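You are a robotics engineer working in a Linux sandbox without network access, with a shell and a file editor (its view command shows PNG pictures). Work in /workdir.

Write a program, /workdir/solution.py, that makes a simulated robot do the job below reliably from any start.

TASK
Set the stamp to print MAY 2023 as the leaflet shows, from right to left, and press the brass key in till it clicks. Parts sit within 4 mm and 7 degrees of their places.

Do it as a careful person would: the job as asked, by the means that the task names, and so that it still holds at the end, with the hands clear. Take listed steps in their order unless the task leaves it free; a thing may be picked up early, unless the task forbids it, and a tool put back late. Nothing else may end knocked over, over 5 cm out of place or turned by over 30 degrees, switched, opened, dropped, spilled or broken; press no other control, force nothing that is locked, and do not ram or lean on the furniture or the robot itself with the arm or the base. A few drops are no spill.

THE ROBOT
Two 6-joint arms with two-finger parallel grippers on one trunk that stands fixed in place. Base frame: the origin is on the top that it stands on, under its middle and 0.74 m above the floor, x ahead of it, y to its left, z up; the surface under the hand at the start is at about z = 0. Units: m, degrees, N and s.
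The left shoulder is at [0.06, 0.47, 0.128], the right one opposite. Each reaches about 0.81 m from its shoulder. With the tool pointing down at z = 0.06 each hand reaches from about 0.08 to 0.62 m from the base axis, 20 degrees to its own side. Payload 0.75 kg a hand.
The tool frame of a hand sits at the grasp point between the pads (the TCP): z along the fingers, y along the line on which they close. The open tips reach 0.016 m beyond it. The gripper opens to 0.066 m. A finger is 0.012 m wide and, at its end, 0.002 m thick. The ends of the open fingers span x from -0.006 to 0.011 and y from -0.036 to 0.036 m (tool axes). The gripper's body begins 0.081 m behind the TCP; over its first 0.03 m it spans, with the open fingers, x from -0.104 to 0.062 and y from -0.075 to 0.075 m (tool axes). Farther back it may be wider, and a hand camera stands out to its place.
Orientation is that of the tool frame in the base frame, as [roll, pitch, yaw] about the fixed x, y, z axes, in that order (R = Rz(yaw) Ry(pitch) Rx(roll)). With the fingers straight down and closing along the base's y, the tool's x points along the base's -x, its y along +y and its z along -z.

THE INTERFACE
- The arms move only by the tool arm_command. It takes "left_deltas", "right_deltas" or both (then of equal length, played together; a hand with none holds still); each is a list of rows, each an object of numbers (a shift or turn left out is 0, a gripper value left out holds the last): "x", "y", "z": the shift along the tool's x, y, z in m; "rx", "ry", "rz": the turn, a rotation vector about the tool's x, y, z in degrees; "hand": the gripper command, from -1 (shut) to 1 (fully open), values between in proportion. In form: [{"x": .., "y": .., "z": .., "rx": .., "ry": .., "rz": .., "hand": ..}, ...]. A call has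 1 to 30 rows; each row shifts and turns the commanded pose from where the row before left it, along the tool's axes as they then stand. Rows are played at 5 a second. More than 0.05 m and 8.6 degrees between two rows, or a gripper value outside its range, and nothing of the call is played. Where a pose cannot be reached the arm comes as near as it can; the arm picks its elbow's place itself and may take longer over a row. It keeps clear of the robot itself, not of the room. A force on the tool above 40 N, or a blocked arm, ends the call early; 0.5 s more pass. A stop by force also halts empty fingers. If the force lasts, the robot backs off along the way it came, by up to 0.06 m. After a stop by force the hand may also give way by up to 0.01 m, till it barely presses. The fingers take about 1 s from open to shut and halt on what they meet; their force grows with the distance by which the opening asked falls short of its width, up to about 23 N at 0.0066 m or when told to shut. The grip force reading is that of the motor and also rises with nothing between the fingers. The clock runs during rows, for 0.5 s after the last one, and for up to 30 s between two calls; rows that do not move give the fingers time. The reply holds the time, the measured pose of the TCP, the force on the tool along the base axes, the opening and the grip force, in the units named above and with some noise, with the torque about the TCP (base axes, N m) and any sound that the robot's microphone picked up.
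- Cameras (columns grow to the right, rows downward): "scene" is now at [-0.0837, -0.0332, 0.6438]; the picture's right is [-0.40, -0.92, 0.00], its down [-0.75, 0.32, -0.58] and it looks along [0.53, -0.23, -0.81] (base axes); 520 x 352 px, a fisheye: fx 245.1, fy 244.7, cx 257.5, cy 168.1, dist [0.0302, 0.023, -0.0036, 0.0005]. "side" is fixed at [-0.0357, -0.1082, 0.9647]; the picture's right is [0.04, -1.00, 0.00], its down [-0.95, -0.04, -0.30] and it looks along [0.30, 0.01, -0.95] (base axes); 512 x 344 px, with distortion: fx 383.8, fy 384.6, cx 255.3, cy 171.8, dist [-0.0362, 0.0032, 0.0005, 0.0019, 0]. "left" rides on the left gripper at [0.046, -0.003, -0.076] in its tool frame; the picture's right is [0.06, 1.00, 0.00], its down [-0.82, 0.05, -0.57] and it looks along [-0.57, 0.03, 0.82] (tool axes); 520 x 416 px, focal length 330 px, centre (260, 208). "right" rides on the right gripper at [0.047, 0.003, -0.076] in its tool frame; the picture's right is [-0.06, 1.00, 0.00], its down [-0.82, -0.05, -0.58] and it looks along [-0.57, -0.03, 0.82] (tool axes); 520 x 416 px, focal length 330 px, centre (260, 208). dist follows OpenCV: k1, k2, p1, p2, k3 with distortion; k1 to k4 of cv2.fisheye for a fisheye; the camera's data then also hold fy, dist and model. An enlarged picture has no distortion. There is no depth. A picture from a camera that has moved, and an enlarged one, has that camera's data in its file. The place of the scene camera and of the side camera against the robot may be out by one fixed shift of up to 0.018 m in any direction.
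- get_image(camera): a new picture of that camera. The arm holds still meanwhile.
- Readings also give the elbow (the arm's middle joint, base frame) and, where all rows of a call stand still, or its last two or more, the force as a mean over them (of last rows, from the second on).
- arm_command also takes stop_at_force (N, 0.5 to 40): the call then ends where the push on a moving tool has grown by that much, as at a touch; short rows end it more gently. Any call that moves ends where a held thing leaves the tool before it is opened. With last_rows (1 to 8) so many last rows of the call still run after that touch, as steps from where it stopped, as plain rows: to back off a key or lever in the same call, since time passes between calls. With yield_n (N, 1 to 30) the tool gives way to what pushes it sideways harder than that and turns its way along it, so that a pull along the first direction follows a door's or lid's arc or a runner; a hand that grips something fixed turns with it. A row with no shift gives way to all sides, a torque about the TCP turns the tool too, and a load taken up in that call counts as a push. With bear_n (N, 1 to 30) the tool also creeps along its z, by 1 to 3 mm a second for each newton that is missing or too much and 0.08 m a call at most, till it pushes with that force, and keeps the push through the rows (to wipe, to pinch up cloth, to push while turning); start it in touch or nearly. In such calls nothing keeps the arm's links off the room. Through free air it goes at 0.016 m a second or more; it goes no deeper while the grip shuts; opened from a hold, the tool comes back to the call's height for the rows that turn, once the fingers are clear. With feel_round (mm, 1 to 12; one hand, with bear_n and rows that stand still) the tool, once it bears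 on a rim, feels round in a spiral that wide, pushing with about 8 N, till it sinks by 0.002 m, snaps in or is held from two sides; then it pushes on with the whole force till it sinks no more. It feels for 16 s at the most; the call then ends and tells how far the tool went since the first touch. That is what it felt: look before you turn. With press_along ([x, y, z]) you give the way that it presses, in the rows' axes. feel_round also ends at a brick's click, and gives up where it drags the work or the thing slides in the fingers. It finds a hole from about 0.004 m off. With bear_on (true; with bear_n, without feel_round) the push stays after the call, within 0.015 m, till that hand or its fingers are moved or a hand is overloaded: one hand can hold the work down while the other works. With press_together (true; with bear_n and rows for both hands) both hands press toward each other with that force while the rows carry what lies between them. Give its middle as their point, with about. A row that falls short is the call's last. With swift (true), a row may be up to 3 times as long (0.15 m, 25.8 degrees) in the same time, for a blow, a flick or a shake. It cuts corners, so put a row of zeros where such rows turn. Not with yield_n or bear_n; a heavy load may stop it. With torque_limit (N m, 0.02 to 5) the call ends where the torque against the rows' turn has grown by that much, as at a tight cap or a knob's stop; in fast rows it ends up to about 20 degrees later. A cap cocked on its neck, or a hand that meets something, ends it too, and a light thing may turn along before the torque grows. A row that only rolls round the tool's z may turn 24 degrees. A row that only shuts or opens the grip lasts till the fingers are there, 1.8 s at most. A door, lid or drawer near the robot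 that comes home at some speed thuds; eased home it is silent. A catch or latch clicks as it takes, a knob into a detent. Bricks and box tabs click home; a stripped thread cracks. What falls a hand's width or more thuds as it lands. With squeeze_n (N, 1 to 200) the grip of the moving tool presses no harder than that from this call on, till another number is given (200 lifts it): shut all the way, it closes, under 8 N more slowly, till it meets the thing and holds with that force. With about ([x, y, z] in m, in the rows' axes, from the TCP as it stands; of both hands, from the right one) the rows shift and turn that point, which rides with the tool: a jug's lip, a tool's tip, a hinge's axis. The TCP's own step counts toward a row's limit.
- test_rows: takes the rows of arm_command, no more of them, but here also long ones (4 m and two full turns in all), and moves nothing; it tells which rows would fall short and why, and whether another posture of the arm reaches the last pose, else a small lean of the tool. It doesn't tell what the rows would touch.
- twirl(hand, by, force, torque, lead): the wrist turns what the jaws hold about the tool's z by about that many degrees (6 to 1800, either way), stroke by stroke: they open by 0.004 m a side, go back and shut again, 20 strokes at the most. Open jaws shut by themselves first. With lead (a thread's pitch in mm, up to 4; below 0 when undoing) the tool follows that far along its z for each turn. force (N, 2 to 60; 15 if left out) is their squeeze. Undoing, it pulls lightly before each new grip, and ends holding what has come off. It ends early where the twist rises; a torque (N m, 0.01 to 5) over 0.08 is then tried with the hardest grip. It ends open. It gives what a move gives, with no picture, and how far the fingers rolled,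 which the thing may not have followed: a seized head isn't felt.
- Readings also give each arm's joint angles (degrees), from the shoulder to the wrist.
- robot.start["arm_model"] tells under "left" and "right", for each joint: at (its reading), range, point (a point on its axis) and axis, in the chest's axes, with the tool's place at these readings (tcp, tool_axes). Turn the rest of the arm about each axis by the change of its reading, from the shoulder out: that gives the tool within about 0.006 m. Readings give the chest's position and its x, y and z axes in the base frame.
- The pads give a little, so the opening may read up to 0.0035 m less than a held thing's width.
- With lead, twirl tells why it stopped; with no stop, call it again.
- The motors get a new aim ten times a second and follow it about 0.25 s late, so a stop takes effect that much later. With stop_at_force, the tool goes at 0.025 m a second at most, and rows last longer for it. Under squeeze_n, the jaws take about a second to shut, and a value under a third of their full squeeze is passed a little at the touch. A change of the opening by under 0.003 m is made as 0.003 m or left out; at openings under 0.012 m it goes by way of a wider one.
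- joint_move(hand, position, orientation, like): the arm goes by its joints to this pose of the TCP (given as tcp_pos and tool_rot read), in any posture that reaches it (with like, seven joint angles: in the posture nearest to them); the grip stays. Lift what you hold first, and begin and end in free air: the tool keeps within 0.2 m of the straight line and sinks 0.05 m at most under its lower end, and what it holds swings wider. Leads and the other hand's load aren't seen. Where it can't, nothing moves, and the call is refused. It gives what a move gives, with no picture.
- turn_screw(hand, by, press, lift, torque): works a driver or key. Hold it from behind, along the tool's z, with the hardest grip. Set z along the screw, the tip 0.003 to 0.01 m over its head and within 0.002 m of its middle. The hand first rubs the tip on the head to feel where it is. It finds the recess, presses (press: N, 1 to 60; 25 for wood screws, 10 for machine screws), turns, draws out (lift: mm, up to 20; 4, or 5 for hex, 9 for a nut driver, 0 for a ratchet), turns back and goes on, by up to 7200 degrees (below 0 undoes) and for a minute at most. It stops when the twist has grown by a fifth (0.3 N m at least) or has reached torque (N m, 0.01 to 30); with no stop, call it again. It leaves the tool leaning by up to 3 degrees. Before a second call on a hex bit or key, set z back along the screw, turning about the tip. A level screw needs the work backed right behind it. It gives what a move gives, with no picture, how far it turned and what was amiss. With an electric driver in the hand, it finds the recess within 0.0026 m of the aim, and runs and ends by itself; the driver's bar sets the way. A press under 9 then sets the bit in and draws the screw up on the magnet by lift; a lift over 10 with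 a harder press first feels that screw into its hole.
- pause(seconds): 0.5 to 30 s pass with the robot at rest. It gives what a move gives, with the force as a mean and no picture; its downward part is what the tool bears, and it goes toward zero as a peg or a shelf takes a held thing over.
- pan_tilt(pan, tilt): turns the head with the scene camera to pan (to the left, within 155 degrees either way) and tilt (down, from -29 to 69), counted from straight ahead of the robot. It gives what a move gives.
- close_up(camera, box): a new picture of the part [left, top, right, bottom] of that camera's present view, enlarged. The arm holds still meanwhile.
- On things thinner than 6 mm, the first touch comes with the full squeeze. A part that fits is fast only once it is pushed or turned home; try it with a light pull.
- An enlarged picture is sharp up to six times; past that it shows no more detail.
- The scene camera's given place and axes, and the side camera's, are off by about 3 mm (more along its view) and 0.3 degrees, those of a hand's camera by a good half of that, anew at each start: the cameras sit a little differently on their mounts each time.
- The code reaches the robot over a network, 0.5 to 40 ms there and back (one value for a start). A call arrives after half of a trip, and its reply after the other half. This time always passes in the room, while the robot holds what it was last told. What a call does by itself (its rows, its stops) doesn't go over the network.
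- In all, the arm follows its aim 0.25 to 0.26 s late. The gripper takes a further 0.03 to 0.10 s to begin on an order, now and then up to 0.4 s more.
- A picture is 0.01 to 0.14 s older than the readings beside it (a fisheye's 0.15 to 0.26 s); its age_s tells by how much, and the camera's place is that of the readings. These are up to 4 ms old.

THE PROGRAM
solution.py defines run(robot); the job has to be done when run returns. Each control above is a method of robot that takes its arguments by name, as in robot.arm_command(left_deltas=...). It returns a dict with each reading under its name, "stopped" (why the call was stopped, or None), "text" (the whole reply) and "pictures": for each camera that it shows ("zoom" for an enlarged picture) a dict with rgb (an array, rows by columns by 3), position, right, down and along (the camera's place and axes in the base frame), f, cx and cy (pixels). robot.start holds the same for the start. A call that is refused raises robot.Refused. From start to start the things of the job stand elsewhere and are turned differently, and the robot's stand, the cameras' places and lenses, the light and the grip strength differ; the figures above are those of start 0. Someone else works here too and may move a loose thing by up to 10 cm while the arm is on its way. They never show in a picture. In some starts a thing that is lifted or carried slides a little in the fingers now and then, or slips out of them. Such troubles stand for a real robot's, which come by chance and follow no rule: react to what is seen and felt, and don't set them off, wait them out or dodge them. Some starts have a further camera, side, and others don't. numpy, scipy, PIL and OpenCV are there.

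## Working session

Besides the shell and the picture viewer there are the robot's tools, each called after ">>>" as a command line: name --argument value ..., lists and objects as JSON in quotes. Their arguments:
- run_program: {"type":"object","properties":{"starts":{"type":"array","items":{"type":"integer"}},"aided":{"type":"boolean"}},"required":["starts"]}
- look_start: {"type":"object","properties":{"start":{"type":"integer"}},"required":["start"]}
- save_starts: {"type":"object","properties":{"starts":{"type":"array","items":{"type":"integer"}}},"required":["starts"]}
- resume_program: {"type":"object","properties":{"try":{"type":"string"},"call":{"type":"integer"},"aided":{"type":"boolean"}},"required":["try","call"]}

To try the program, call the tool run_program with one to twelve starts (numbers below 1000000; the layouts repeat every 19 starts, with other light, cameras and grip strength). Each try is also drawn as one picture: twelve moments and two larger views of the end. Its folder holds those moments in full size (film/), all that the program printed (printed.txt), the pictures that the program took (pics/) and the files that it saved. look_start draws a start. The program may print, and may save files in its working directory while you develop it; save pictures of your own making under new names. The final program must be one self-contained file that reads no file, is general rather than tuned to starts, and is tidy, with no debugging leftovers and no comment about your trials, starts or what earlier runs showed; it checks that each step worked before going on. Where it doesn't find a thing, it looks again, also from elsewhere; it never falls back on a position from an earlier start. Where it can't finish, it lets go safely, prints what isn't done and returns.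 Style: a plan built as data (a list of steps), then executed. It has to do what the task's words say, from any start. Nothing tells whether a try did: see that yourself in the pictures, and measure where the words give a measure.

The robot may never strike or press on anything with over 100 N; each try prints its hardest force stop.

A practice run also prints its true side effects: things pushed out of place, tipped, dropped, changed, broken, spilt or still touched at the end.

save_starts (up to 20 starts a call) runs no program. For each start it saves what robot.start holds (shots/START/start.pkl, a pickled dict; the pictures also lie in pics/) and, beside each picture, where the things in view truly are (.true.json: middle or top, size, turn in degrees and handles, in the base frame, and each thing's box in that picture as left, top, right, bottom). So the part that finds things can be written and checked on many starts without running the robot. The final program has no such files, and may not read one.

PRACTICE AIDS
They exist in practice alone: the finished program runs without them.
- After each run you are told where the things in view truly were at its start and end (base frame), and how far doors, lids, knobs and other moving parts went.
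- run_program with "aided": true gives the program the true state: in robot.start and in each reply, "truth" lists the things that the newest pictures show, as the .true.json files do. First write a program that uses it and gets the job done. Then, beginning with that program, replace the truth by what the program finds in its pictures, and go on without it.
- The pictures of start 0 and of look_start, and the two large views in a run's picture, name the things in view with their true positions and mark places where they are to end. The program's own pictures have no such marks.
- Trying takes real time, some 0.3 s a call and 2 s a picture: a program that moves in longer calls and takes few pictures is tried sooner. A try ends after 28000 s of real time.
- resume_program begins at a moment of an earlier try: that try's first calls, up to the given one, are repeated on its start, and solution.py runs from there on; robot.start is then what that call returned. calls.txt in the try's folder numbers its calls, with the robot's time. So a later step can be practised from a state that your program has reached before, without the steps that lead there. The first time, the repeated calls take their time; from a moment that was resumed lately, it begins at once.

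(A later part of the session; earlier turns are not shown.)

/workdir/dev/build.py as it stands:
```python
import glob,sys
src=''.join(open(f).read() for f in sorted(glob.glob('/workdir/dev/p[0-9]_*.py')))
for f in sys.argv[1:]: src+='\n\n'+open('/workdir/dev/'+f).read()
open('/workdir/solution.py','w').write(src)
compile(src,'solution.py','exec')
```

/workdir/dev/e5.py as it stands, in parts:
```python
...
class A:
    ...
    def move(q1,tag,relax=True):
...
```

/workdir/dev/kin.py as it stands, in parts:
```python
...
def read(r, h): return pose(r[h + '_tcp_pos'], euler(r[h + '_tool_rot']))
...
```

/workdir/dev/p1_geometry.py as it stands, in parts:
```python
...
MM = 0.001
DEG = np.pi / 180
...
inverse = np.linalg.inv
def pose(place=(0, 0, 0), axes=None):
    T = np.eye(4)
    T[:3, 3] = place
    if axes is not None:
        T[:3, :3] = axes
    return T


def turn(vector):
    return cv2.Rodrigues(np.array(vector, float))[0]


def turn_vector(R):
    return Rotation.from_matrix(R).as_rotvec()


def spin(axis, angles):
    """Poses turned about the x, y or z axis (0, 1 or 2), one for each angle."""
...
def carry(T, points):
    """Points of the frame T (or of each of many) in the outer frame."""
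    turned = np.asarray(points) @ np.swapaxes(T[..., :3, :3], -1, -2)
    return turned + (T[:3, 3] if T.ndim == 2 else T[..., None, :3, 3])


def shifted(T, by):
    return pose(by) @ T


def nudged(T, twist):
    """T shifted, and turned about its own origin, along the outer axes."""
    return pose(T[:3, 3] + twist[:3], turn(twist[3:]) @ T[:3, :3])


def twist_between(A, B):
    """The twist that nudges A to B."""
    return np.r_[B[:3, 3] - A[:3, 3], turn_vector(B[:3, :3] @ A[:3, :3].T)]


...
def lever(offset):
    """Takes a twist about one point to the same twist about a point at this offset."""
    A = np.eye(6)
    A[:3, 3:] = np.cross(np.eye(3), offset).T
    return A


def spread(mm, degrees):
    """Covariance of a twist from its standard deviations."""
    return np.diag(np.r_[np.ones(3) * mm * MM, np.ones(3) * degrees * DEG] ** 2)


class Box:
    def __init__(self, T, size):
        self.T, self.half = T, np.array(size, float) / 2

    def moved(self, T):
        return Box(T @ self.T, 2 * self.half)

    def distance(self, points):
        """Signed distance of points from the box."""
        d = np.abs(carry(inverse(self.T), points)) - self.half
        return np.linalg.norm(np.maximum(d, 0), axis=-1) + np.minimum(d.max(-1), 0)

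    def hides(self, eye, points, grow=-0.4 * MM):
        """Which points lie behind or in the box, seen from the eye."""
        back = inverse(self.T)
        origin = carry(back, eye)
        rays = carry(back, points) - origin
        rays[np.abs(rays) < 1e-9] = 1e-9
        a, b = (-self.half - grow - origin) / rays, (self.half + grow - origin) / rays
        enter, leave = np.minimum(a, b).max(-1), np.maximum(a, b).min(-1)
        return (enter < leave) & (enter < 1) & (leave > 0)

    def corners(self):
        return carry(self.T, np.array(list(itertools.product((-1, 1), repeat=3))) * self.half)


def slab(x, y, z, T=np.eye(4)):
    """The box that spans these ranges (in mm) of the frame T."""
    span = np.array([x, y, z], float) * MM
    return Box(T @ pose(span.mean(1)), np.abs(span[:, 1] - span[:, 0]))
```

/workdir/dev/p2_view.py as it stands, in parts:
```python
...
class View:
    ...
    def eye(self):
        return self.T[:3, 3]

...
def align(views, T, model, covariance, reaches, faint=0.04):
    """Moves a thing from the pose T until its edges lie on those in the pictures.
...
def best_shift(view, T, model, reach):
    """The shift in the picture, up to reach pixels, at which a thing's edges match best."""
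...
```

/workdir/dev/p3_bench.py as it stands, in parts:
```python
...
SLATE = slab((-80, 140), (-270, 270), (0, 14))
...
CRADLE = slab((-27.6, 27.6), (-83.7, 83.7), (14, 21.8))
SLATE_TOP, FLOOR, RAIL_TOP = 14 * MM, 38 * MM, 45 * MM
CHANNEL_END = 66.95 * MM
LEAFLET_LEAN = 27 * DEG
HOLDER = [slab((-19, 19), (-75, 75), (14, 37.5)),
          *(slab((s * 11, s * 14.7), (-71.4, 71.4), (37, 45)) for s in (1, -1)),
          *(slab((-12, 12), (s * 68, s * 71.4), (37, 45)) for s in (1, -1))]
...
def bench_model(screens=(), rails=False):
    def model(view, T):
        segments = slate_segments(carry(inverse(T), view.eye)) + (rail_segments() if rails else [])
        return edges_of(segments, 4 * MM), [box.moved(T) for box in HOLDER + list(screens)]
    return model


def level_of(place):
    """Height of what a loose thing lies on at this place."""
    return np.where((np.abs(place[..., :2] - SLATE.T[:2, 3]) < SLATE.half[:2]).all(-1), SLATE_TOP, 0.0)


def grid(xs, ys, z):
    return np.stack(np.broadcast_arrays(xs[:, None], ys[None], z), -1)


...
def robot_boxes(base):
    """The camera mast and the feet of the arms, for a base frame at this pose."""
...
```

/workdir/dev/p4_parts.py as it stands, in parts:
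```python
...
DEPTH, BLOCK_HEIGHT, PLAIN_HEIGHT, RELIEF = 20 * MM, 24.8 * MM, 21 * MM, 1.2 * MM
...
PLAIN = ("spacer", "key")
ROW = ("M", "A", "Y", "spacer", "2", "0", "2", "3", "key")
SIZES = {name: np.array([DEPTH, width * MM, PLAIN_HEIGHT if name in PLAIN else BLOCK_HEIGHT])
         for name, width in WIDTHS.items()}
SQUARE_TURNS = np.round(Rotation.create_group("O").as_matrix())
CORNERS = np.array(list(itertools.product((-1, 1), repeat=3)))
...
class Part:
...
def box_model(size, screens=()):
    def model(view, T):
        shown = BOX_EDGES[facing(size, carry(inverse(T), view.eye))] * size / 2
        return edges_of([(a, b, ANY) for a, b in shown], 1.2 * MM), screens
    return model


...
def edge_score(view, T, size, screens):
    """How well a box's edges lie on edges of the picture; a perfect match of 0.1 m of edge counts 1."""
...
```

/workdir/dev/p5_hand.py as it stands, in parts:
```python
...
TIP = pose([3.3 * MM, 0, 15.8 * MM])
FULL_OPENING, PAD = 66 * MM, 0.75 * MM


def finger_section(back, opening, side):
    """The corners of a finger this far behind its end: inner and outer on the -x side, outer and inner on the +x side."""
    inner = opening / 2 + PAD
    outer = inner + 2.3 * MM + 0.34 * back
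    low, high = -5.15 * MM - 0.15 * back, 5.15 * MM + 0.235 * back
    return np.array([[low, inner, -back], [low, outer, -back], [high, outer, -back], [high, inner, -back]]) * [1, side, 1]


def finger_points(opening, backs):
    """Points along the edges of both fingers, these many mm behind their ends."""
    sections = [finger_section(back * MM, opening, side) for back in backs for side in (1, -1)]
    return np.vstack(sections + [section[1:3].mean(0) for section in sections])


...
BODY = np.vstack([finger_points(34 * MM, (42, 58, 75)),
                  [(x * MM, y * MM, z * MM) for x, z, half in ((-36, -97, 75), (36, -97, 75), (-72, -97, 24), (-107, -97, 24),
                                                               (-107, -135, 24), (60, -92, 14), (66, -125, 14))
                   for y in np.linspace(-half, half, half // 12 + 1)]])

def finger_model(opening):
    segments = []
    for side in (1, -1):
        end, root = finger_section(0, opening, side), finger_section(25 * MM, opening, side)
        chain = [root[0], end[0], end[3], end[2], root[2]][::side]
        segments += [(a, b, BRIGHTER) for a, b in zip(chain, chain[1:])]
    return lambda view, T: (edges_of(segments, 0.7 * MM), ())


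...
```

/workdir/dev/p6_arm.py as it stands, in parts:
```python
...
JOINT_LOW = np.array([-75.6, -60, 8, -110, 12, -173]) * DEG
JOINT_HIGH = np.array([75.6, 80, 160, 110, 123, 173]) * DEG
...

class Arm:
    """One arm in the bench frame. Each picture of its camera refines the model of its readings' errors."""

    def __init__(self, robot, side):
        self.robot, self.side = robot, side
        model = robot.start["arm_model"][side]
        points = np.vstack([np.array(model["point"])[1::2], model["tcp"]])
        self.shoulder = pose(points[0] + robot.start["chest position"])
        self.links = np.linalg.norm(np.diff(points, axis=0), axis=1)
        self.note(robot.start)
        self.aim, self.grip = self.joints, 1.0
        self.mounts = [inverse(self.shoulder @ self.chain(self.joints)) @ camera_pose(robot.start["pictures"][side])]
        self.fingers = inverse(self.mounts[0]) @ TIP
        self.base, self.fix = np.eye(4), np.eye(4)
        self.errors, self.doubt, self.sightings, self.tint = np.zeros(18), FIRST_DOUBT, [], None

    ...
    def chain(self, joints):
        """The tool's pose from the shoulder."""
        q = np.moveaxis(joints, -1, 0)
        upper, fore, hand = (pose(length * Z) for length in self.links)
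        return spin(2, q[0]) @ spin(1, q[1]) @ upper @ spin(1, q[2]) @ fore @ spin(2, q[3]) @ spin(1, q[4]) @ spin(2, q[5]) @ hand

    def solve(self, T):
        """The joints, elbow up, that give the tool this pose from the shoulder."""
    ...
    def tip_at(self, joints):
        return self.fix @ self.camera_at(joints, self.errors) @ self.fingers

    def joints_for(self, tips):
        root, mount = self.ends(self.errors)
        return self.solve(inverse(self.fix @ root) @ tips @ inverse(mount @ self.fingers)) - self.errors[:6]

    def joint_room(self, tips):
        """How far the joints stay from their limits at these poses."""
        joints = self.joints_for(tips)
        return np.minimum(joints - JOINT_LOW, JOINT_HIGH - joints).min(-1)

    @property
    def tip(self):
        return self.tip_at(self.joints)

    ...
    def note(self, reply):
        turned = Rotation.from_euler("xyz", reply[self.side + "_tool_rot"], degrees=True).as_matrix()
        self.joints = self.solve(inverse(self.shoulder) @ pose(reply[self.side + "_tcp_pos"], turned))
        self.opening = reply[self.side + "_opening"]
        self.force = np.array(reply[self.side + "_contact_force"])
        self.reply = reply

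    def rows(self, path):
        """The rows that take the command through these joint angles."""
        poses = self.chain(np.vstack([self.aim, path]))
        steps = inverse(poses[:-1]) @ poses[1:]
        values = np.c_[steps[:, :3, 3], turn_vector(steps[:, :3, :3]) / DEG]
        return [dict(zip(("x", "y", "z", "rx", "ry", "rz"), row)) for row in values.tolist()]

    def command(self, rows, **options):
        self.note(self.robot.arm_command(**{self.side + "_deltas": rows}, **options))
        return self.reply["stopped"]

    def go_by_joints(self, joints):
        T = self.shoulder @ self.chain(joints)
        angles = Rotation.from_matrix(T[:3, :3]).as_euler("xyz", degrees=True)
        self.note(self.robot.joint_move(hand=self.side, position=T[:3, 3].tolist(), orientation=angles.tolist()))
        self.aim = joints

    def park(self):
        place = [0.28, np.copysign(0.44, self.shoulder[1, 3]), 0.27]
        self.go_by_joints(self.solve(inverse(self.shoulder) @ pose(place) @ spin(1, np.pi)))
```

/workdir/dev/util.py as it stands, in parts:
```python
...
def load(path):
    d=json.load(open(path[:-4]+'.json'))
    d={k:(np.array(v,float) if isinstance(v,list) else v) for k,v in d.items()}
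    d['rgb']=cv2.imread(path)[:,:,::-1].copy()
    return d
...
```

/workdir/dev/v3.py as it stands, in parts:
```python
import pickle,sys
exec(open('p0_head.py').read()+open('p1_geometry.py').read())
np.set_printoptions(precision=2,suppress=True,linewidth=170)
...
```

```bash
cd /workdir/dev; python3 - <<'E'
s=open('p1_geometry.py').read()
a=s.index('    def hides(');b=s.index('    def corners(')
s=s[:a]+'''    def crossing(self, starts, ends, grow=0.0):
        """At which fractions of the way from starts to ends a line enters and leaves the box."""
        back = inverse(self.T)
        origin = carry(back, starts)
        rays = carry(back, ends) - origin
        rays[np.abs(rays) < 1e-9] = 1e-9
        a, b = (-self.half - grow - origin) / rays, (self.half + grow - origin) / rays
        return np.minimum(a, b).max(-1), np.maximum(a, b).min(-1)

    def hides(self, eye, points):
        """Which points lie behind or in the box, seen from the eye."""
        enter, leave = self.crossing(eye, points, -0.4 * MM)
        return (enter < leave) & (enter < 1) & (leave > 0)

    def height_over(self, ground):
        """The height of the box's top over points of the table, or 0 beside it."""
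        enter, leave = self.crossing(ground, ground + Z)
        return np.where(enter < leave, leave, 0)

'''+s[b:]
s=s.replace('''class Box:''','''def penalty(value, least, ample):
    """A cost that is 0 from ample upward, 1 at least and endless below that."""
    return np.where(value < least, np.inf, np.maximum((ample - value) / (ample - least), 0) ** 2)


class Box:''')
open('p1_geometry.py','w').write(s)

s=open('p3_bench.py').read()
s=s.replace('''def level_of(''','''def locate_bench(view, covariance, screens):
    """The pose of the bench in a hand's picture that expects it at the origin."""
    doubt = np.diag(lever(view.eye) @ covariance @ lever(view.eye).T)
    blur = view.f * np.sqrt(doubt[:3].sum() / 0.2 ** 2 + doubt[3:].sum())
    fits = []
    for reach in (2 * blur, 2 * blur + 20):
        T, reaches = np.eye(4), [8, 5]
        if reach > 10:
            across, down = best_shift(view, T, bench_model(screens), min(reach, 70)) / view.f
            T, reaches = view.T @ pose(axes=turn([-down, across, 0])) @ inverse(view.T), [16, 10, 6, 4]
        T = align([view], T, bench_model(screens), covariance, reaches).T
        fits.append(align([view], T, bench_model(screens, rails=True), covariance, [3, 2, 2]))
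        if fits[0].support > 0.6:
            break
    return max(fits, key=lambda fit: fit.support - 0.2 * (fit is not fits[0]))


def level_of(''')
s+='''

class Terrain:
    """The heights of things on the table, widened by a margin, within the room that the arms may use."""
    STEP, MARGIN = 4 * MM, 3

    def __init__(self, boxes, base):
        self.corner = base[:2, 3] - [0.1, 0.6]
        ground = grid(self.corner[0] + np.arange(0, 0.9, self.STEP), self.corner[1] + np.arange(0, 1.2, self.STEP), 0)
        heights = np.zeros(ground.shape[:2], np.float32)
        for box in boxes:
            (i, j), (k, l) = self.cells(box.corners()).min(0), self.cells(box.corners()).max(0) + 1
            heights[i:k, j:l] = np.maximum(heights[i:k, j:l], box.height_over(ground[i:k, j:l]))
        heights[[0, -1]] = heights[:, [0, -1]] = 1
        self.heights = cv2.dilate(heights, cv2.getStructuringElement(cv2.MORPH_ELLIPSE, (2 * self.MARGIN + 1,) * 2))

    def cells(self, points):
        return np.clip(np.round((points[..., :2] - self.corner) / self.STEP), 0, [224, 299]).astype(int)

    def headroom(self, tips, points):
        """How far these points of the hand stay above everything, for each pose of its tip."""
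        points = carry(tips, points)
        cells = self.cells(points)
        return (points[..., 2] - self.heights[cells[..., 0], cells[..., 1]]).min(-1)
'''
open('p3_bench.py','w').write(s)

s=open('p6_arm.py').read()
s=s.replace('''    def joint_room(self, tips):
        """How far the joints stay from their limits at these poses."""
        joints = self.joints_for(tips)
        return np.minimum(joints - JOINT_LOW, JOINT_HIGH - joints).min(-1)
''','''    def strain(self, tips):
        """The cost of these poses for nearing the joints' limits or the arm's own column."""
        joints = self.joints_for(tips)
        room = np.minimum(joints - JOINT_LOW, JOINT_HIGH - joints) / JOINT_EASE
        cost = 0.5 * penalty(room, 0, 1).sum(-1)
        folded = joints[..., 2] > 100 * DEG
        points = carry(self.chain(joints[folded] - SAG) @ TIP, np.vstack([BODY, finger_points(36 * MM, (0, 20))]))
        radius, z = np.hypot(points[..., 0], points[..., 1]), points[..., 2] + self.shoulder[2, 3]
        gaps = [np.hypot(np.maximum(radius - wide, 0), np.maximum(z - high, 0)) - berth for wide, high, berth in COLUMN]
        cost[folded] += 2 * penalty(np.min(gaps, (0, -1)), -6 * MM, 20 * MM)
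        return cost
''')
s=s.replace('''SAG = ''','''JOINT_EASE = np.array([2, 10, 15, 30, 15, 10]) * DEG
COLUMN = ((0.094, 0.048, 0.029), (0.03, 0.095, 0.04))      # radius, height and berth of the arm's foot and waist
SAG = ''')
a=s.index('    def rows(self, path)')
s=s[:a]+'''    def rows(self, path):
        """The rows that take the command through these joint angles."""
        poses = self.chain(np.vstack([self.aim, path]))
        steps = inverse(poses[:-1]) @ poses[1:]
        values = np.c_[steps[:, :3, 3], turn_vector(steps[:, :3, :3]) / DEG]
        return [dict(zip(("x", "y", "z", "rx", "ry", "rz"), row)) for row in values.tolist()]

    def command(self, rows, **options):
        self.note(self.robot.arm_command(**{self.side + "_deltas": rows}, **options))
        return self.reply["stopped"]

    def paced(self, path, stride):
        """A path of joint angles from the present command, cut into even rows that start and end gently."""
        path = np.vstack([self.aim, path])
        steps = np.array([list(row.values()) for row in self.rows(path[1:])])
        effort = np.maximum(np.linalg.norm(steps[:, :3], axis=1) / stride, np.linalg.norm(steps[:, 3:], axis=1) / 7.5)
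        way = np.r_[0, np.cumsum(effort + 1e-9)]
        count = np.arange(int(way[-1] + 2.9) if way[-1] > 0.3 else 1)
        marks = np.cumsum(np.minimum(np.minimum(0.5 + 0.4 * count, 0.25 + 0.4 * count[::-1]), 1))
        return np.stack([np.interp(marks / marks[-1] * way[-1], way, angles) for angles in path.T], 1)

    def follow(self, path, stride):
        path = self.paced(path, stride)
        for piece in np.array_split(path, -(-len(path) // 30)):
            stopped = self.command(self.rows(piece))
            self.aim = piece[-1]
            if stopped:
                self.back_off()
                raise Setback(f"the {self.side} arm was stopped: {stopped}")

    def shift(self, twist, stride=15 * MM):
        """Moves the command straight by as much as the tip is to move."""
        path = self.joints_for(np.array([nudged(self.tip, share * twist) for share in np.linspace(0, 1, 9)]))
        self.follow(path[1:] - path[0] + self.aim, stride)

    def rise(self, height=HOVER):
        self.shift(np.r_[0, 0, max(height - self.tip[2, 3], 0) + 10 * MM, 0, 0, 0], 25 * MM)

    def settle(self, goal, across=0.6 * MM, above=1 * MM, below=1.5 * MM, tries=12):
        """Brings the tip to a pose by the readings, from above. Tells whether it got there."""
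        for attempt in range(tries + 1):
            miss = twist_between(self.tip, goal)
            if -above < miss[2] < below:
                miss[2] = 0
                if np.linalg.norm(miss[:2]) < across and np.linalg.norm(miss[3:]) < 1.2 * DEG:
                    return True
            if attempt < tries:
                self.shift(0.85 * miss)
        return False

    def route(self, start, goal, terrain):
        """Commands for the joints from those at start to a pose, arching over what stands between."""
        tips = self.tip_at(np.linspace(start, self.joints_for(goal), 41))
        arch = np.sin(np.linspace(0, np.pi, 41)) ** 0.5
        lack = np.maximum((10 + 20 * arch) * MM - terrain.headroom(tips, LOADED_HAND), 0)
        lack = sliding_window_view(np.pad(lack, 4), 9).max(1)
        tips[:, 2, 3] += np.convolve(np.pad(lack, 2, "edge"), np.ones(5) / 5, "valid")
        return self.joints_for(np.concatenate([tips, goal[None]])) - SAG

    def travel(self, goal, terrain):
        self.follow(self.route(self.aim + SAG, goal, terrain), 40 * MM)

    def can_visit(self, goal, terrain, opening):
        """Asks the robot whether it can go over a pose and down to it."""
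        path = np.vstack([self.route(self.aim + SAG, raised(goal), terrain)[::3], self.joints_for(goal) - SAG])
        rows = [dict(row, hand=grip_for(opening)) for row in self.rows(path)]
        return "every row is in reach" in self.robot.test_rows(**{self.side + "_deltas": rows})

    def open_to(self, opening):
        """Opens or shuts the fingers."""
        self.command([{"hand": grip_for(opening)}])

    def go_by_joints(self, joints):
        T = self.shoulder @ self.chain(joints)
        angles = Rotation.from_matrix(T[:3, :3]).as_euler("xyz", degrees=True)
        self.note(self.robot.joint_move(hand=self.side, position=T[:3, 3].tolist(), orientation=angles.tolist()))
        self.aim = joints

    def back_off(self):
        """Lifts the hand after a call that did not run as commanded, and commands it afresh from there."""
        up = self.tip[2, :3] * np.clip(HOVER + 15 * MM - self.tip[2, 3], 10 * MM, 0.12) / 4
        self.command([dict(zip("xyz", up.tolist()))] * 4)
        self.go_by_joints(self.joints - SAG)

    @property
    def rest(self):
        """The joints at which the arm is out of the way."""
        return self.solve(inverse(self.shoulder) @ pose([0.28, np.copysign(0.44, self.shoulder[1, 3]), 0.27]) @ spin(1, np.pi))
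'''
s=s.replace('''class Arm:''','''class Setback(Exception):
    """Something went wrong that a fresh look and another attempt may mend."""


class Arm:''')
s=s.replace("self.aim, self.grip = self.joints, 1.0","self.aim = self.joints")
open('p6_arm.py','w').write(s)

s=open('p5_hand.py').read()
s=s.replace('''FULL_OPENING, PAD = 66 * MM, 0.75 * MM
''','''FULL_OPENING, PAD = 66 * MM, 0.75 * MM
HOVER = 100 * MM        # height of the tip between one place and the next


def grip_for(opening):
    return float(np.clip(2 * opening / FULL_OPENING - 1, -1, 1))


def raised(tips):
    """The poses from which the hand comes straight down to these."""
    tips = tips.copy()
    tips[..., 2, 3] = np.maximum(tips[..., 2, 3], HOVER)
    return tips
''')
s=s.replace('''

def finger_model(opening):''','''
LOADED_HAND = np.vstack([BODY, finger_points(FULL_OPENING, (0, 30)), CORNERS * 12 * MM])


def finger_model(opening):''')
s+='''

def fit_held(view, tip, held):
    """A part in the tip frame where the picture shows it, from about where it was."""
    view = copy.copy(view)
    view.T = inverse(tip) @ view.T
    model, doubt = box_model(held.size), spread([2, 0.3, 2], [0.7, 5, 0.7])
    found = []
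    for slides, turns in (((-1.5, 0, 1.5), (0,)), ((-9, -6, -3, 0, 3, 6, 9), (-24, -12, 0, 12, 24))):
        for x, z, angle in itertools.product(slides, slides, turns):
            T = align([view], nudged(held.T, np.array([x * MM, 0, z * MM, 0, angle * DEG, 0])), model, doubt, [6, 4, 2, 2]).T
            moved = np.linalg.norm(twist_between(held.T, T) * [1, 1, 1, 0.01, 0.01, 0.01])
            found.append((edge_score(view, T, held.size, ()), moved, T))
        score, moved, T = max(found, key=lambda f: f[0] - min(20 * f[1], 0.06))
        if score > 0.3 and moved < 1.5 * MM:
            break
    return Part(held.name, T, score)
'''
open('p5_hand.py','w').write(s)
E
cat > p7_plan.py <<'E'


# ---------------------------------------------------------------- choosing grips and places to regrip
# A grip is the pose of the hand's tip in the part's frame: one of the directions, shifted by one of the offsets.

LEANS, YAWS = np.arange(-55, 56, 5) * DEG, np.arange(0, 360, 15) * DEG
HAND_POSES = spin(2, YAWS)[:, None] @ spin(1, np.pi + LEANS)
AXES = np.vstack([np.eye(3), -np.eye(3)])
DIRECTIONS = np.concatenate([pose(axes=next(R for R in SQUARE_TURNS if R[:, 1] @ axis > 0.5)) @ spin(1, np.arange(0, 360, 5) * DEG)
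                             for axis in AXES])
OFFSETS = np.array([pose([x * MM, 0, z * MM]) for x in range(-7, 8) for z in np.arange(-7.5, 7, 1.5)])
RESTS = np.array([spin(2, YAWS) @ pose(axes=next(R for R in SQUARE_TURNS if R[2] @ axis > 0.5)) for axis in AXES])
ROW_TOP = FLOOR + BLOCK_HEIGHT + RELIEF
FINGER_OUTLINE = np.vstack([finger_section(back * MM, 0, 1)[[0, 3]] for back in range(0, 36, 2)])
TRANSFER = 2.5      # the cost of picking a part up once more
Choice = namedtuple("Choice", "cost arm grip opening")


def face_up(T):
    """Which of the axes of a part at rest points up."""
    return int(np.argmax(AXES @ T[2, :3]))


def hand_costs(arm, tips, terrain):
    """The cost of coming down to these poses, for all but the ends of the fingers."""
    lean = np.arccos(np.clip(-tips[..., 2, 2], -1, 1))
    cost = 0.4 * (lean / (45 * DEG)) ** 2 + np.maximum(arm.strain(tips), arm.strain(raised(tips)))
    return cost + penalty(terrain.headroom(tips, BODY), 4 * MM, 16 * MM)


def hold_costs(size, grips):
    """The cost of grips for how little of the pads lies on the part, and how far from its middle."""
    backs, widths = np.meshgrid(np.arange(1, 26, 2) * MM, np.arange(-8, 11, 1.5) * MM)
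    on_pad = (widths > -5.15 * MM - 0.15 * backs) & (widths < 5.15 * MM + 0.235 * backs)
    pad = np.stack([widths, 0 * backs, -backs], -1)[on_pad]
    touch = (np.abs(carry(np.float32(grips), np.float32(pad))) < size / 2).all(-1)
    middle = carry(grips, (touch @ pad / np.maximum(touch.sum(-1, keepdims=True), 1))[..., None, :])[..., 0, :]
    return 1.5 * penalty(3.0 * touch.sum(-1), 25, 170) + 0.3 * (np.linalg.norm(middle, axis=-1) / (8 * MM)) ** 2


def floor_room(size, up, grips):
    """How far the fingers' ends stay above the surface on which the part rests with this axis up."""
    return (carry(grips, FINGER_OUTLINE[:2]) @ up).min(-1) + np.abs(up) @ size / 2


def slot_room(tips, slot):
    """How far the fingers stay above the rails, and from the part on the right."""
    points = carry(tips, FINGER_OUTLINE)
    beside = np.maximum(points[..., 1] - slot.place[1] + slot.size[1] / 2, points[..., 2] - ROW_TOP - 2 * MM)
    return points[..., 2].min(-1) - RAIL_TOP, beside.min(-1)


def usable(R):
    """Whether the fingers close level and point down steeply enough."""
    return (np.abs(R[..., 2, 1]) < 0.15) & (R[..., 2, 2] < -np.cos(LEANS[-1] + 2 * DEG))


def free_places(obstacles):
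    """Places on the slate with room to set a part down, spread out."""
    places = grid(np.arange(-60, 125, 10) * MM, np.arange(-250, 255, 10) * MM, SLATE_TOP).reshape(-1, 3)
    room = np.minimum(np.min([box.distance(places + 5 * MM * Z) for box in obstacles], 0), 60 * MM)
    merit = np.where(room > 34 * MM, room - 0.1 * np.abs(places[:, 1]), -np.inf)
    chosen = []
    while len(chosen) < 18 and merit.max() > -np.inf:
        chosen.append(places[merit.argmax()])
        merit[np.linalg.norm(places - chosen[-1], axis=1) < 55 * MM] = -np.inf
    return np.array(chosen)


class Planner:
    """The cheapest way to get one part into its slot, by way of the slate where it has to be turned or handed over.

    A part goes into the slot only from standing upright, where its character can be read.
    """

    def __init__(self, arms, slot, terrain, obstacles):
        self.arms, self.slot, self.terrain, self.obstacles = arms, slot, terrain, obstacles
        size = slot.size
        flips = [np.eye(4), spin(2, np.pi), spin(0, np.pi), spin(1, np.pi)]
        self.slots = slot.T @ np.array(flips[:4 if slot.name in PLAIN else 2 if slot.name == "0" else 1])
        self.upright = np.abs(AXES[:, 2]) > 0.5 if slot.name in PLAIN else AXES[:, 2] > 0.5
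        self.grips = DIRECTIONS[:, None] @ OFFSETS
        self.hold = hold_costs(size, self.grips)
        self.floor = np.array([penalty(floor_room(size, up, self.grips), 1.5 * MM, 4.5 * MM) for up in AXES])
        self.insert = np.array([self.insert_costs(arm) for arm in arms])
        places = free_places(obstacles)
        self.rests = np.array([[shifted(rest, place + np.abs(up) @ size / 2 * Z) for up, rest in zip(AXES, RESTS)]
                               for place in places])
        R = (RESTS[:, :, None] @ DIRECTIONS)[..., :3, :3]
        yaw = np.round(np.arctan2(-R[..., 0, 1], R[..., 1, 1]) / YAWS[1]).astype(int) % len(YAWS)
        lean = np.clip(np.round((np.arctan2(R[..., 2, 0], -R[..., 2, 2]) - LEANS[0]) / (5 * DEG)), 0, len(LEANS) - 1).astype(int)
        tips = np.array([shifted(HAND_POSES, place + 6 * MM * Z) for place in places])
        reach = np.array([np.where(usable(R), hand_costs(arm, tips, terrain)[:, yaw, lean], np.inf) for arm in arms])
        self.values = np.full(self.rests.shape[:3], np.inf)       # by place, face up and yaw
        for _ in range(4):
            stage = (reach + self.values[..., None]).min((1, 3))
            self.stage = (stage[..., None] + self.floor).min(1) + TRANSFER
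            take = np.stack([self.grip_costs(face).min(-1) for face in range(6)], 1)
            self.values = (reach + take[:, None, :, None]).min((0, -1))

    def insert_costs(self, arm):
        costs = np.full(self.grips.shape[:2], np.inf)
        for slot in self.slots:
            ways = usable(slot @ DIRECTIONS) & (np.abs(DIRECTIONS[:, 0, 1]) > 0.5)
            over, beside = slot_room(slot @ self.grips[ways], self.slot)
            cost = penalty(over, 1.5 * MM, 4.5 * MM) + 1.5 * penalty(beside, 0.7 * MM, 3 * MM)
            tips = shifted(slot @ DIRECTIONS[ways], 3 * MM * Y)
            costs[ways] = np.minimum(costs[ways], cost + 2 * hand_costs(arm, tips, self.terrain)[:, None])
        return costs

    def grip_costs(self, face):
        """By arm, direction and offset, the cost from gripping a part that rests with this face up to the end."""
        return self.hold + self.floor[face] + (np.minimum(self.stage, self.insert) if self.upright[face] else self.stage)

    def choices(self, part):
        """Ways to pick the part up, the best first, one for each arm and direction."""
        tips = part.T @ DIRECTIONS
        ways = np.flatnonzero(usable(tips))
        near = [box for box in self.obstacles + [SLATE] if box.distance(part.place) < 50 * MM
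                and box.corners()[:, 2].max() > level_of(part.place) + MM]
        found = []
        for arm, costs in zip(self.arms, self.grip_costs(face_up(part.T))):
            for way, reach in zip(ways, hand_costs(arm, shifted(tips[ways], -2 * MM * Z), self.terrain)):
                found.append((reach + costs[way].min(), arm, way, costs[way]))
        ready = []
        for bound, arm, way, costs in sorted(found, key=lambda f: f[0]) + [(np.inf,) * 4]:
            ready.sort(key=lambda choice: choice.cost)
            while ready and ready[0].cost < bound:
                yield ready.pop(0)
            if bound == np.inf:
                return
            grips = self.grips[way, costs < np.inf]
            tips = part.T @ grips
            costs = costs[costs < np.inf] + hand_costs(arm, tips, self.terrain)
            width = np.abs(DIRECTIONS[way, :3, 1]) @ part.size
            options = []
            for gap, extra in ((6 * MM, 0), (2.5 * MM, 0.4)):
                fingers = np.vstack([finger_points(width + 2 * g, (0, 3, 6, 10, 14, 19, 24, 30, 36)) for g in (0, gap)])
                room = np.min([box.distance(carry(tips, fingers)).min(-1) for box in near] + [np.ones(len(tips))], 0)
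                total = costs + extra + 2 * penalty(room, 1 * MM, 6 * MM)
                options.append(Choice(total.min(), arm, grips[total.argmin()], width + 2 * gap))
            ready.append(min(options, key=lambda choice: choice.cost))

    def targets(self, arm, grip, may_insert):
        """Poses to which a part in this grip can go, the best first, and whether each is the slot."""
        poses = np.concatenate([self.slots, self.rests.reshape(-1, 4, 4)])
        over, beside = slot_room(self.slots @ grip, self.slot)
        fits = may_insert & (over > 0.3 * MM) & (beside > -0.3 * MM) & (abs(grip[0, 1]) > 0.5)
        floor = np.array([penalty(floor_room(self.slot.size, up, grip), 0, 4.5 * MM) for up in AXES])
        costs = np.r_[np.where(fits, 0, np.inf), (self.values + floor[:, None] + TRANSFER).ravel()]
        tips = poses @ grip
        costs += np.where(usable(tips), hand_costs(arm, tips, self.terrain), np.inf)
        costs += 0.5 * np.linalg.norm(tips[:, :2, 3] - self.slot.place[:2], axis=1)
        return [(poses[i], i < len(self.slots)) for i in np.argsort(costs) if costs[i] < np.inf]


VIEW_POSES = (spin(2, YAWS)[:, None, None] @ spin(1, np.pi + np.array([-30, -15, 0, 15, 30]) * DEG)[:, None]
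              @ spin(0, np.array([-30, -15, 0, 15, 30]) * DEG)).reshape(-1, 4, 4)


def viewpoints(arm, point, distance, terrain, wish):
    """Poses of the tip from which the camera sees a point between the open fingers, the best first."""
    tips = shifted(VIEW_POSES, point) @ pose([0.3 * distance, 0, -distance])
    costs = hand_costs(arm, tips, terrain) + penalty(terrain.headroom(tips, LOADED_HAND), 15 * MM, 30 * MM) + wish(tips)
    return [tips[i] for i in np.argsort(costs) if costs[i] < np.inf]
E
cat > t4.py <<'E'
from lib import *
import re
class Rb: pass
KEY={'m':'M','a':'A','y':'Y','spacer':'spacer','two':'2','zero':'0','three':'3','key':'key'}
def layout(n):
    L=open('/workdir/truth.txt').read().split('--- ')[n+1].split('\n');line=[l for l in L if l.strip().startswith('m(')][0]
    HX={3:(.3,-.025),10:(.25,-.025),14:(.2,-.075),16:(.2,-.025)}
    items=re.findall(r'(\w+)\(([-\d. ]+)\|(-?\d+)(?: T(\d+))?\)',line)
    H=[np.array(v.split(),float) for k,v,y,t in items if k=='holder'];H=np.r_[H[0][:2] if H else HX[n],0]
    leaf=[(np.array(v.split(),float)-H,float(y)) for k,v,y,t in items if k=='leaflet'] or [(np.array([.3,0,0]),-90)]
    foot=pose([leaf[0][0][0]-.085,leaf[0][0][1],0])@spin(2,(leaf[0][1]+90)*DEG)
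    parts=[]
    for k,v,y,t in items:
        if k not in KEY: continue
        p=np.array(v.split(),float)-H;size=SIZES[KEY[k]];lv=level_of(p);R=np.eye(4)
        if t=='90': R=spin(0,np.pi/2) if abs(2*(p[2]-lv)-size[1])<abs(2*(p[2]-lv)-size[0]) else spin(1,np.pi/2)
        p[2]=lv+np.abs(R[2,:3])@size/2
        parts.append(Part(KEY[k],pose(p)@spin(2,(float(y)+90)*DEG)@R))
    for nm,p in(('4',(.03,.235)),('N',(.03,-.18)),('J',(.09,-.18)),('U',(-.03,.235))): parts.append(Part(nm,pose([*p,.0264])))
    return H,slab((-2,300),(-240,240),(-20,330),foot@spin(1,LEAFLET_LEAN)),parts
rb=Rb();rb.start=pickle.load(open('/workdir/shots/0/start.pkl','rb'))
def sim(n,off=0,verbose=True):
    H,leaf,parts=layout(n);arms=[Arm(rb,'right'),Arm(rb,'left')]
    for a,s in zip(arms,(1,-1)): a.base=pose(-H);a.errors[0]=off*DEG*s
    fixt=[CRADLE,*HOLDER,leaf,*robot_boxes(pose(-H))];y=-CHANNEL_END;out=[]
    for name in ROW:
        part=[p for p in parts if p.name==name and p.place[2]<.04][0];parts.remove(part)
        slot=Part(name,pose([0,y+part.size[1]/2,FLOOR+part.size[2]/2]));y+=part.size[1]
        ob=fixt+[p.box for p in parts];ter=Terrain(ob+[SLATE],pose(-H));P=Planner(arms,slot,ter,ob);s=name+':'
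        for k in range(5):
            c=next(P.choices(part),None)
            if c is None: s+='NOPICK';break
            tg=P.targets(c.arm,c.grip,P.upright[face_up(part.T)])
            if not tg: s+='NOPUT';break
            lean=lambda T:round(np.arctan2((T@c.grip)[2,0],-(T@c.grip)[2,2])/DEG)
            s+=f'{c.arm.side[0]}{lean(part.T)}>{lean(tg[0][0])}'+(f'[{c.cost:.1f}]' if k==0 else '')+',';part=Part(name,tg[0][0])
            if tg[0][1]: break
        parts.append(slot);out.append(s)
    print(n,off,' '.join(out),flush=True)
if __name__=='__main__':
    for n in sys.argv[2:]:
        t=time.time();sim(int(n),float(sys.argv[1]))
    print(time.time()-t)
E
python3 t4.py 0 0 4 14
```

```text
0 0.0 M:r0>0[0.2], A:r-15>-15[0.4], Y:r0>0[0.2], spacer:l20>20[11.6],l-50>40,r-10>-10, 2:l-10>-10[0.3], 0:r-5>-5[0.3], 2:l-5>-5[0.3], 3:r-10>-10[0.5], key:r35>-55[6.3],r-5>-5,
4 0.0 M:r25>25[3.6],r20>20, A:r20>20[1.5], Y:r25>25[3.1], spacer:r25>25[9.0],l-50>-50,l-50>-50,l-50>-50,l-50>-50, 2:l-10>-10[5.7],l40>40, 0:l-40>-40[2.8], 2:r0>0[4.4],l35>35, 3:r0>0[4.3],l30>30, key:r0>0[4.1],l30>30,
14 0.0 M:r0>0[0.2], A:r0>0[6.2],r-50>40,r0>0, Y:r-40>-40[7.1],r-50>40,r0>0, spacer:r-10>-10[1.2], 2:r35>-55[5.8],r-5>-5, 0:r-45>45[6.4],r-5>-5, 2:l15>15[6.9],r-50>40,r-5>-5, 3:r-45>45[4.0],l-10>-10, key:r-50>40[4.3],l-5>-5,
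7.202612638473511
```

```bash
cd /workdir/dev; python3 - <<'E'
s=open('p7_plan.py').read()
a=s.index('    def insert_costs(');b=s.index('    def grip_costs(')
s=s[:a]+'''    def insert_costs(self, arm, grips, margin):
        """By pose of the slot and grip, the cost of setting the part; margin 1 leaves room for a grip that comes out amiss."""
        tips = self.slots[:, None] @ grips
        over, beside = slot_room(tips, self.slot)
        costs = penalty(over, (0.3 + 1.2 * margin) * MM, 4.5 * MM) + 1.5 * penalty(beside, (margin - 0.3) * MM, 3 * MM)
        good = (costs < np.inf) & usable(tips) & (np.abs(tips[..., 0, 1]) > 0.5)
        costs[good] += 2 * hand_costs(arm, shifted(tips[good], 2 * MM * margin * Y), self.terrain)
        return np.where(good, costs, np.inf)

'''+s[b:]
s=s.replace('''        self.insert = np.array([self.insert_costs(arm) for arm in arms])
''','''        self.insert = np.full((len(arms),) + self.hold.shape, np.inf)
        apt = (self.hold < np.inf) & usable(self.slots[:, None] @ DIRECTIONS).any(0)[:, None]
        self.insert[:, apt] = [self.insert_costs(arm, self.grips[apt], 1).min(0) for arm in arms]
''')
a=s.index('    def targets(');b=s.index('VIEW_POSES')
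s=s[:a]+'''    def targets(self, arm, grip, may_insert):
        """Poses to which a part in this grip can go, the best first, and whether each is the slot."""
        rests = self.rests.reshape(-1, 4, 4)
        floor = np.array([penalty(floor_room(self.slot.size, up, grip), 0, 4.5 * MM) for up in AXES])
        stage = (self.values + floor[:, None]).ravel() + TRANSFER + np.linalg.norm(rests[:, :2, 3], axis=1)
        stage += np.where(usable(rests @ grip), hand_costs(arm, rests @ grip, self.terrain), np.inf)
        insert = np.where(may_insert, self.insert_costs(arm, grip[None], 0)[:, 0], np.inf)
        poses, costs = np.concatenate([self.slots, rests]), np.r_[np.minimum(insert, np.where(insert < np.inf, TRANSFER, np.inf)), stage]
        return [(poses[i], i < len(self.slots)) for i in np.argsort(costs) if costs[i] < np.inf]


'''+s[b:]
open('p7_plan.py','w').write(s)
E
(python3 t4.py -2 4 1 6 8 13 16 17 14; python3 t4.py -4 4 14 17) > o1.txt & (python3 t4.py 0 4 2 3 5 7 9 10 11 12 15 18; python3 t4.py 2 4) > o2.txt; wait; cat o1.txt o2.txt
```

```text
4 -2.0 M:r30>30[5.1],r25>25, A:NOPICK Y:NOPICK spacer:NOPICK 2:NOPICK 0:NOPICK 2:r0>0[8.1],l-50>-50, 3:l0>0[6.1],l40>40,l40>40,l40>40,l40>40, key:r0>0[5.6],l40>40,
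1 -2.0 M:r-10>-10[0.4], A:r5>5[0.3], Y:r15>15[0.9], spacer:l15>15[1.6], 2:l15>15[0.5], 0:l-45>45[4.2],l10>10, 2:l-10>-10[0.3], 3:l-10>-10[0.5], key:r35>-55[6.0],l-5>-5,
6 -2.0 M:l-35>-35[1.0], A:r-45>45[4.2],r0>0, Y:r5>5[1.5], spacer:l15>15[1.6], 2:l15>15[0.5], 0:l10>10[0.4], 2:l-10>-10[0.3], 3:r10>10[1.5], key:r35>-55[4.4],l-5>-5,
8 -2.0 M:r5>5[0.3], A:r0>0[0.3], Y:r0>0[0.4], spacer:l15>15[1.6], 2:l15>15[0.5], 0:r10>10[0.7], 2:l-10>-10[0.6], 3:r25>25[3.3],l-10>-10, key:r-50>40[4.4],l-5>-5,
13 -2.0 M:r0>0[0.2], A:l25>25[0.8], Y:r0>0[0.3], spacer:NOPICK 2:r15>15[3.1],l15>15, 0:r0>0[6.8],l-50>40,l10>10, 2:l-10>-10[0.3], 3:r-5>-5[3.2],l-10>-10, key:r10>10[7.2],l-50>40,l-5>-5,
16 -2.0 M:r0>0[0.2], A:r0>0[0.2], Y:l25>25[0.8], spacer:r10>10[10.1],l-50>40,r0>0, 2:r-15>-15[7.2],l-50>40,l15>15, 0:l10>10[0.6], 2:r10>10[0.9], 3:r5>5[7.3],l-50>40,l-10>-10, key:r40>-50[4.3],l-5>-5,
17 -2.0 M:r0>0[0.2], A:r-30>-30[6.8],r-50>40,r0>0, Y:r0>0[6.2],r-50>40,r0>0, spacer:r0>0[1.6], 2:r0>0[6.4],l-50>40,l15>15, 0:r-45>45[4.3],r10>10, 2:r10>10[0.9], 3:r10>10[1.5], key:r35>-55[4.6],l-5>-5,
14 -2.0 M:r0>0[0.2], A:r0>0[6.2],r-50>40,r0>0, Y:r-40>-40[7.9],r-50>40,r0>0, spacer:r-5>-5[1.2], 2:r35>-55[5.8],r-5>-5, 0:r-45>45[6.5],r0>0, 2:l20>20[7.1],r-50>40,r0>0, 3:r35>-55[4.3],r5>5, key:r-50>40[4.6],l15>15,
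7.534829139709473
4 -4.0 M:NOPICK A:NOPICK Y:NOPICK spacer:NOPICK 2:NOPICK 0:NOPICK 2:NOPICK 3:NOPICK key:NOPICK
14 -4.0 M:r0>0[0.2], A:r0>0[6.2],r-50>40,r0>0, Y:r-45>-45[8.9],r-45>45,r0>0, spacer:r0>0[1.5], 2:r35>-55[6.0],r5>5, 0:r-45>45[6.8],r10>10, 2:l-25>-25[7.7],r-50>40,r10>10, 3:l-45>45[4.8],l30>30, key:r-50>40[5.1],l25>25,
17 -4.0 M:r5>5[0.3], A:NOPICK Y:r0>0[6.6],r-50>40,r10>10, spacer:l30>30[2.2], 2:r0>0[6.9],l-50>40,l25>25, 0:r-45>45[4.9],l25>25, 2:r20>20[2.6], 3:r0>0[3.3],l15>15, key:r0>0[7.2],l-50>40,l15>15,
7.067490100860596
4 0.0 M:r25>25[3.7],r20>20, A:r20>20[1.7], Y:r25>25[3.2], spacer:r25>25[9.0],l-50>-50,l-50>-50,l-50>-50,l-50>-50, 2:l-10>-10[5.7],l40>40, 0:l-35>-35[3.0],l35>35, 2:r0>0[4.4],l35>35, 3:r0>0[4.3],l30>30, key:r0>0[4.1],l30>30,
2 0.0 M:r0>0[0.2], A:l35>-55[3.9],l5>5, Y:r0>0[0.2], spacer:l-50>40[9.3],l40>-50,l-10>-10, 2:r-5>-5[0.3], 0:l-10>-10[0.3], 2:r10>10[1.2], 3:r-5>-5[0.5], key:r35>-55[4.6],l-5>-5,
3 0.0 M:r-5>-5[0.3], A:l5>5[0.2], Y:r-10>-10[1.0], spacer:r-10>-10[1.2], 2:r-5>-5[0.3], 0:l-5>-5[0.3], 2:r-5>-5[0.3], 3:r5>5[6.5],l-50>40,l-10>-10, key:r-45>45[4.4],r0>0,
5 0.0 M:r0>0[6.2],r35>-55,r0>0, A:l-20>-20[0.5], Y:r0>0[0.2], spacer:r-10>-10[1.2], 2:r5>5[0.6], 0:r-5>-5[0.3], 2:l-5>-5[0.3], 3:r-5>-5[1.6], key:r35>-55[4.6],r-5>-5,
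7 0.0 M:l10>10[0.3], A:r0>0[0.2], Y:r0>0[0.2], spacer:l-10>-10[1.2], 2:r0>0[6.6],r-50>40,r-5>-5, 0:r5>5[6.4],l-50>40,l-5>-5, 2:l-5>-5[0.3], 3:l-10>-10[0.5], key:r35>-55[4.7],l-10>-10,
9 0.0 M:l-45>45[4.0],l5>5, A:l0>0[0.2], Y:r15>15[0.5], spacer:r-10>-10[1.2], 2:r-5>-5[0.6], 0:r-5>-5[0.3], 2:l0>0[0.4], 3:l-10>-10[1.2], key:r0>0[7.0],l-50>40,r-5>-5,
10 0.0 M:r0>0[0.2], A:r5>5[0.2], Y:r0>0[0.2], spacer:r-10>-10[1.2], 2:r0>0[6.3],r-50>40,r-5>-5, 0:r-10>-10[0.8], 2:r-5>-5[0.3], 3:r-5>-5[1.7], key:r0>0[7.3],l-50>40,r-5>-5,
11 0.0 M:r5>5[0.2], A:r-5>-5[0.2], Y:r10>10[2.9],r0>0, spacer:l-10>-10[3.8], 2:r35>-55[4.4],r-5>-5, 0:r-5>-5[0.3], 2:r-5>-5[0.3], 3:r-10>-10[0.5], key:r35>-55[5.8],r-5>-5,
12 0.0 M:r0>0[0.2], A:r0>0[0.2], Y:r0>0[0.2], spacer:r-10>-10[1.2], 2:r-5>-5[0.3], 0:r-5>-5[0.3], 2:l-5>-5[0.3], 3:r-5>-5[0.5], key:r-45>45[4.7],r0>0,
15 0.0 M:l10>10[0.3], A:l35>-55[4.0],r0>0, Y:r0>0[0.2], spacer:l-10>-10[1.2], 2:r-5>-5[0.3], 0:r-5>-5[0.3], 2:r-5>-5[0.3], 3:l-10>-10[0.5], key:r0>0[7.0],l-50>40,l-5>-5,
18 0.0 M:l10>10[0.3], A:l5>5[0.2], Y:r0>0[0.2], spacer:r-10>-10[1.2], 2:l-5>-5[0.3], 0:r-5>-5[0.3], 2:l-5>-5[0.3], 3:l0>0[7.3],l-50>40,l-10>-10, key:r35>-55[5.7],l-5>-5,
7.042854309082031
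4 2.0 M:r20>20[3.2],r10>10, A:r15>15[0.6], Y:r15>15[1.1], spacer:r20>20[5.7],l30>30, 2:r15>15[1.9], 0:l-30>-30[1.2], 2:l-25>-25[1.0], 3:l20>20[1.0], key:r0>0[3.5],l20>20,
6.890687704086304
```

```bash
cd /workdir/dev; cat > e7.py <<'E'
import pickle
def run(robot):
    rng=np.random.default_rng(5);log=[]
    L,R=Arm(robot,'left'),Arm(robot,'right');L.go_by_joints(L.rest);R.go_by_joints(R.rest)
    for a,s in((R,1),(L,-1)):
        a.go_by_joints(np.array([60*s,35,70,0,75,0])*DEG)
        n=0
        while n<350:
            q=np.array([s*rng.uniform(74,92),rng.uniform(0,80),rng.uniform(10,140),rng.uniform(-70,70),rng.uniform(25,120),rng.uniform(-170,170)])*DEG
            T=a.tip_at(q)
            if not(.005<T[2,3]<.13) or T[2,2]>-.6: continue
            n+=1
            try: rep=robot.test_rows(**{a.side+'_deltas':a.rows(np.linspace(a.aim,q,6)[1:])})
            except robot.Refused as e: print(e);continue
            log.append((s,T,q,{k:v for k,v in rep.items() if k!='pictures'}))
        a.go_by_joints(a.rest)
    pickle.dump(log,open('log.pkl','wb'))
E
python3 build.py e7.py
```

```text
(no output)
```

>>> run_program --starts '[4]' --aided true

```text
start 4: the program ran to its end; ended at 25 s after 706 calls; force stops 0; side effects: none; picture: runs/018_start4/film.png
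truly, at the start (base frame, m): letter m block middle [0.096, -0.048, 0.027], turned 137.0 degrees; letter a block middle [0.282, -0.141, 0.027], turned 53.0 degrees; letter y block middle [0.225, -0.264, 0.027], turned -57.0 degrees; blank spacer middle [0.083, -0.095, 0.025], turned -136.0 degrees; figure two block middle [0.254, -0.09, 0.027], turned -176.0 degrees; figure zero block middle [0.251, -0.016, 0.027], turned 24.0 degrees; figure two block middle [0.274, 0.029, 0.027], turned 8.0 degrees; figure three block middle [0.215, 0.016, 0.027], turned -46.0 degrees; locking key middle [0.308, -0.191, 0.011], turned -10.0 degrees; letter j block middle [0.24, -0.205, 0.027], turned -89.0 degrees; letter n block middle [0.18, -0.205, 0.027], turned -91.0 degrees; cloth middle [0.286, 0.725, 0.019], its own corners [[0.366, 0.715, 0.001], [0.322, 0.634, 0.003], [0.178, 0.659, 0.022], [0.311, 0.782, 0.003]], 23% lying open; stamp leaflet middle [0.452, -0.059, 0.133], turned -93.0 degrees; figure four block middle [0.18, 0.21, 0.027], turned -92.0 degrees; letter u block middle [0.12, 0.21, 0.027], turned -88.0 degrees; type holder middle [0.15, -0.025, 0.03], turned -90.0 degrees
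truly, at the end (base frame, m): letter m block middle [0.096, -0.048, 0.027], turned 137.0 degrees; letter a block middle [0.282, -0.141, 0.027], turned 53.0 degrees; letter y block middle [0.225, -0.264, 0.027], turned -57.0 degrees; blank spacer middle [0.083, -0.095, 0.025], turned -136.0 degrees; figure two block middle [0.254, -0.09, 0.027], turned -176.0 degrees; figure zero block middle [0.251, -0.016, 0.027], turned 24.0 degrees; figure two block middle [0.274, 0.029, 0.027], turned 8.0 degrees; figure three block middle [0.215, 0.016, 0.027], turned -46.0 degrees; locking key middle [0.308, -0.191, 0.011], turned -10.0 degrees; letter j block middle [0.24, -0.205, 0.027], turned -89.0 degrees; figure four block middle [0.18, 0.21, 0.027], turned -92.0 degrees; letter n block middle [0.18, -0.205, 0.027], turned -91.0 degrees; letter u block middle [0.12, 0.21, 0.027], turned -88.0 degrees; cloth middle [0.286, 0.725, 0.019], its own corners [[0.366, 0.715, 0.001], [0.322, 0.634, 0.003], [0.178, 0.659, 0.022], [0.311, 0.782, 0.003]], 23% lying open; red ink pad lid middle [0.025, 0.647, 0.008], turned -73.0 degrees; ink pad block middle [0.11, 0.722, 0.013], turned -90.0 degrees
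```

```bash
cd /workdir/dev; cat > t2.py <<'E'
from lib import *
import re,collections
log=pickle.load(open('../runs/018_start4/log.pkl','rb'))
C=collections.Counter(re.sub(r'-?[\d.]+','#',r['text'])[:200] for s,T,q,r in log)
for k,v in C.most_common(6): print(v,k)
im=np.full((520,1500,3),255,np.uint8)
for s,T,q,r in log:
    c=(0,160,0) if 'every row is in reach' in r else (0,0,255)
    y=int((abs(q[0])/DEG-73)*12)+(0 if s>0 else 260)
    cv2.circle(im,(int(q[1]/DEG*6),y),3,c,-1);cv2.circle(im,(500+int(q[2]/DEG*3),y),3,c,-1);cv2.circle(im,(1000+int((T[1,3]+.3)*800),y),3,c,-1)
cv2.imwrite('../pics/a.png',im)
for s in(1,-1):
    a=[(abs(q[0])/DEG,'every row is in reach' in r) for s_,T,q,r in log if s_==s];print(max(x for x,o in a if o),min(x for x,o in a if not o))
E
python3 t2.py
```

```text
120 every row is in reach
100 right hand would fall short: row #, # (row #: the arm would meet the robot's body; short by # m and # degrees; no clear posture reaches the last pose from here; it does with the tool turned by [#, #, 
95 left hand would fall short: row #, # (row #: the arm would meet the robot's body; short by # m and # degrees; no clear posture reaches the last pose from here; it does with the tool turned by [#, #, #
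79 right hand would fall short: row # (row #: the arm would meet the robot's body; short by # m and # degrees; no clear posture reaches the last pose from here; it does with the tool turned by [#, #, #] 
70 left hand would fall short: row # (row #: the arm would meet the robot's body; short by # m and # degrees; no clear posture reaches the last pose from here; it does with the tool turned by [#, #, #] d
60 left hand would fall short: row #, #, # (row #: the arm would meet the robot's body; short by # m and # degrees; no clear posture reaches the last pose from here)
77.23985428020697 74.3137357859728
77.13824058207538 74.1525026446899
```

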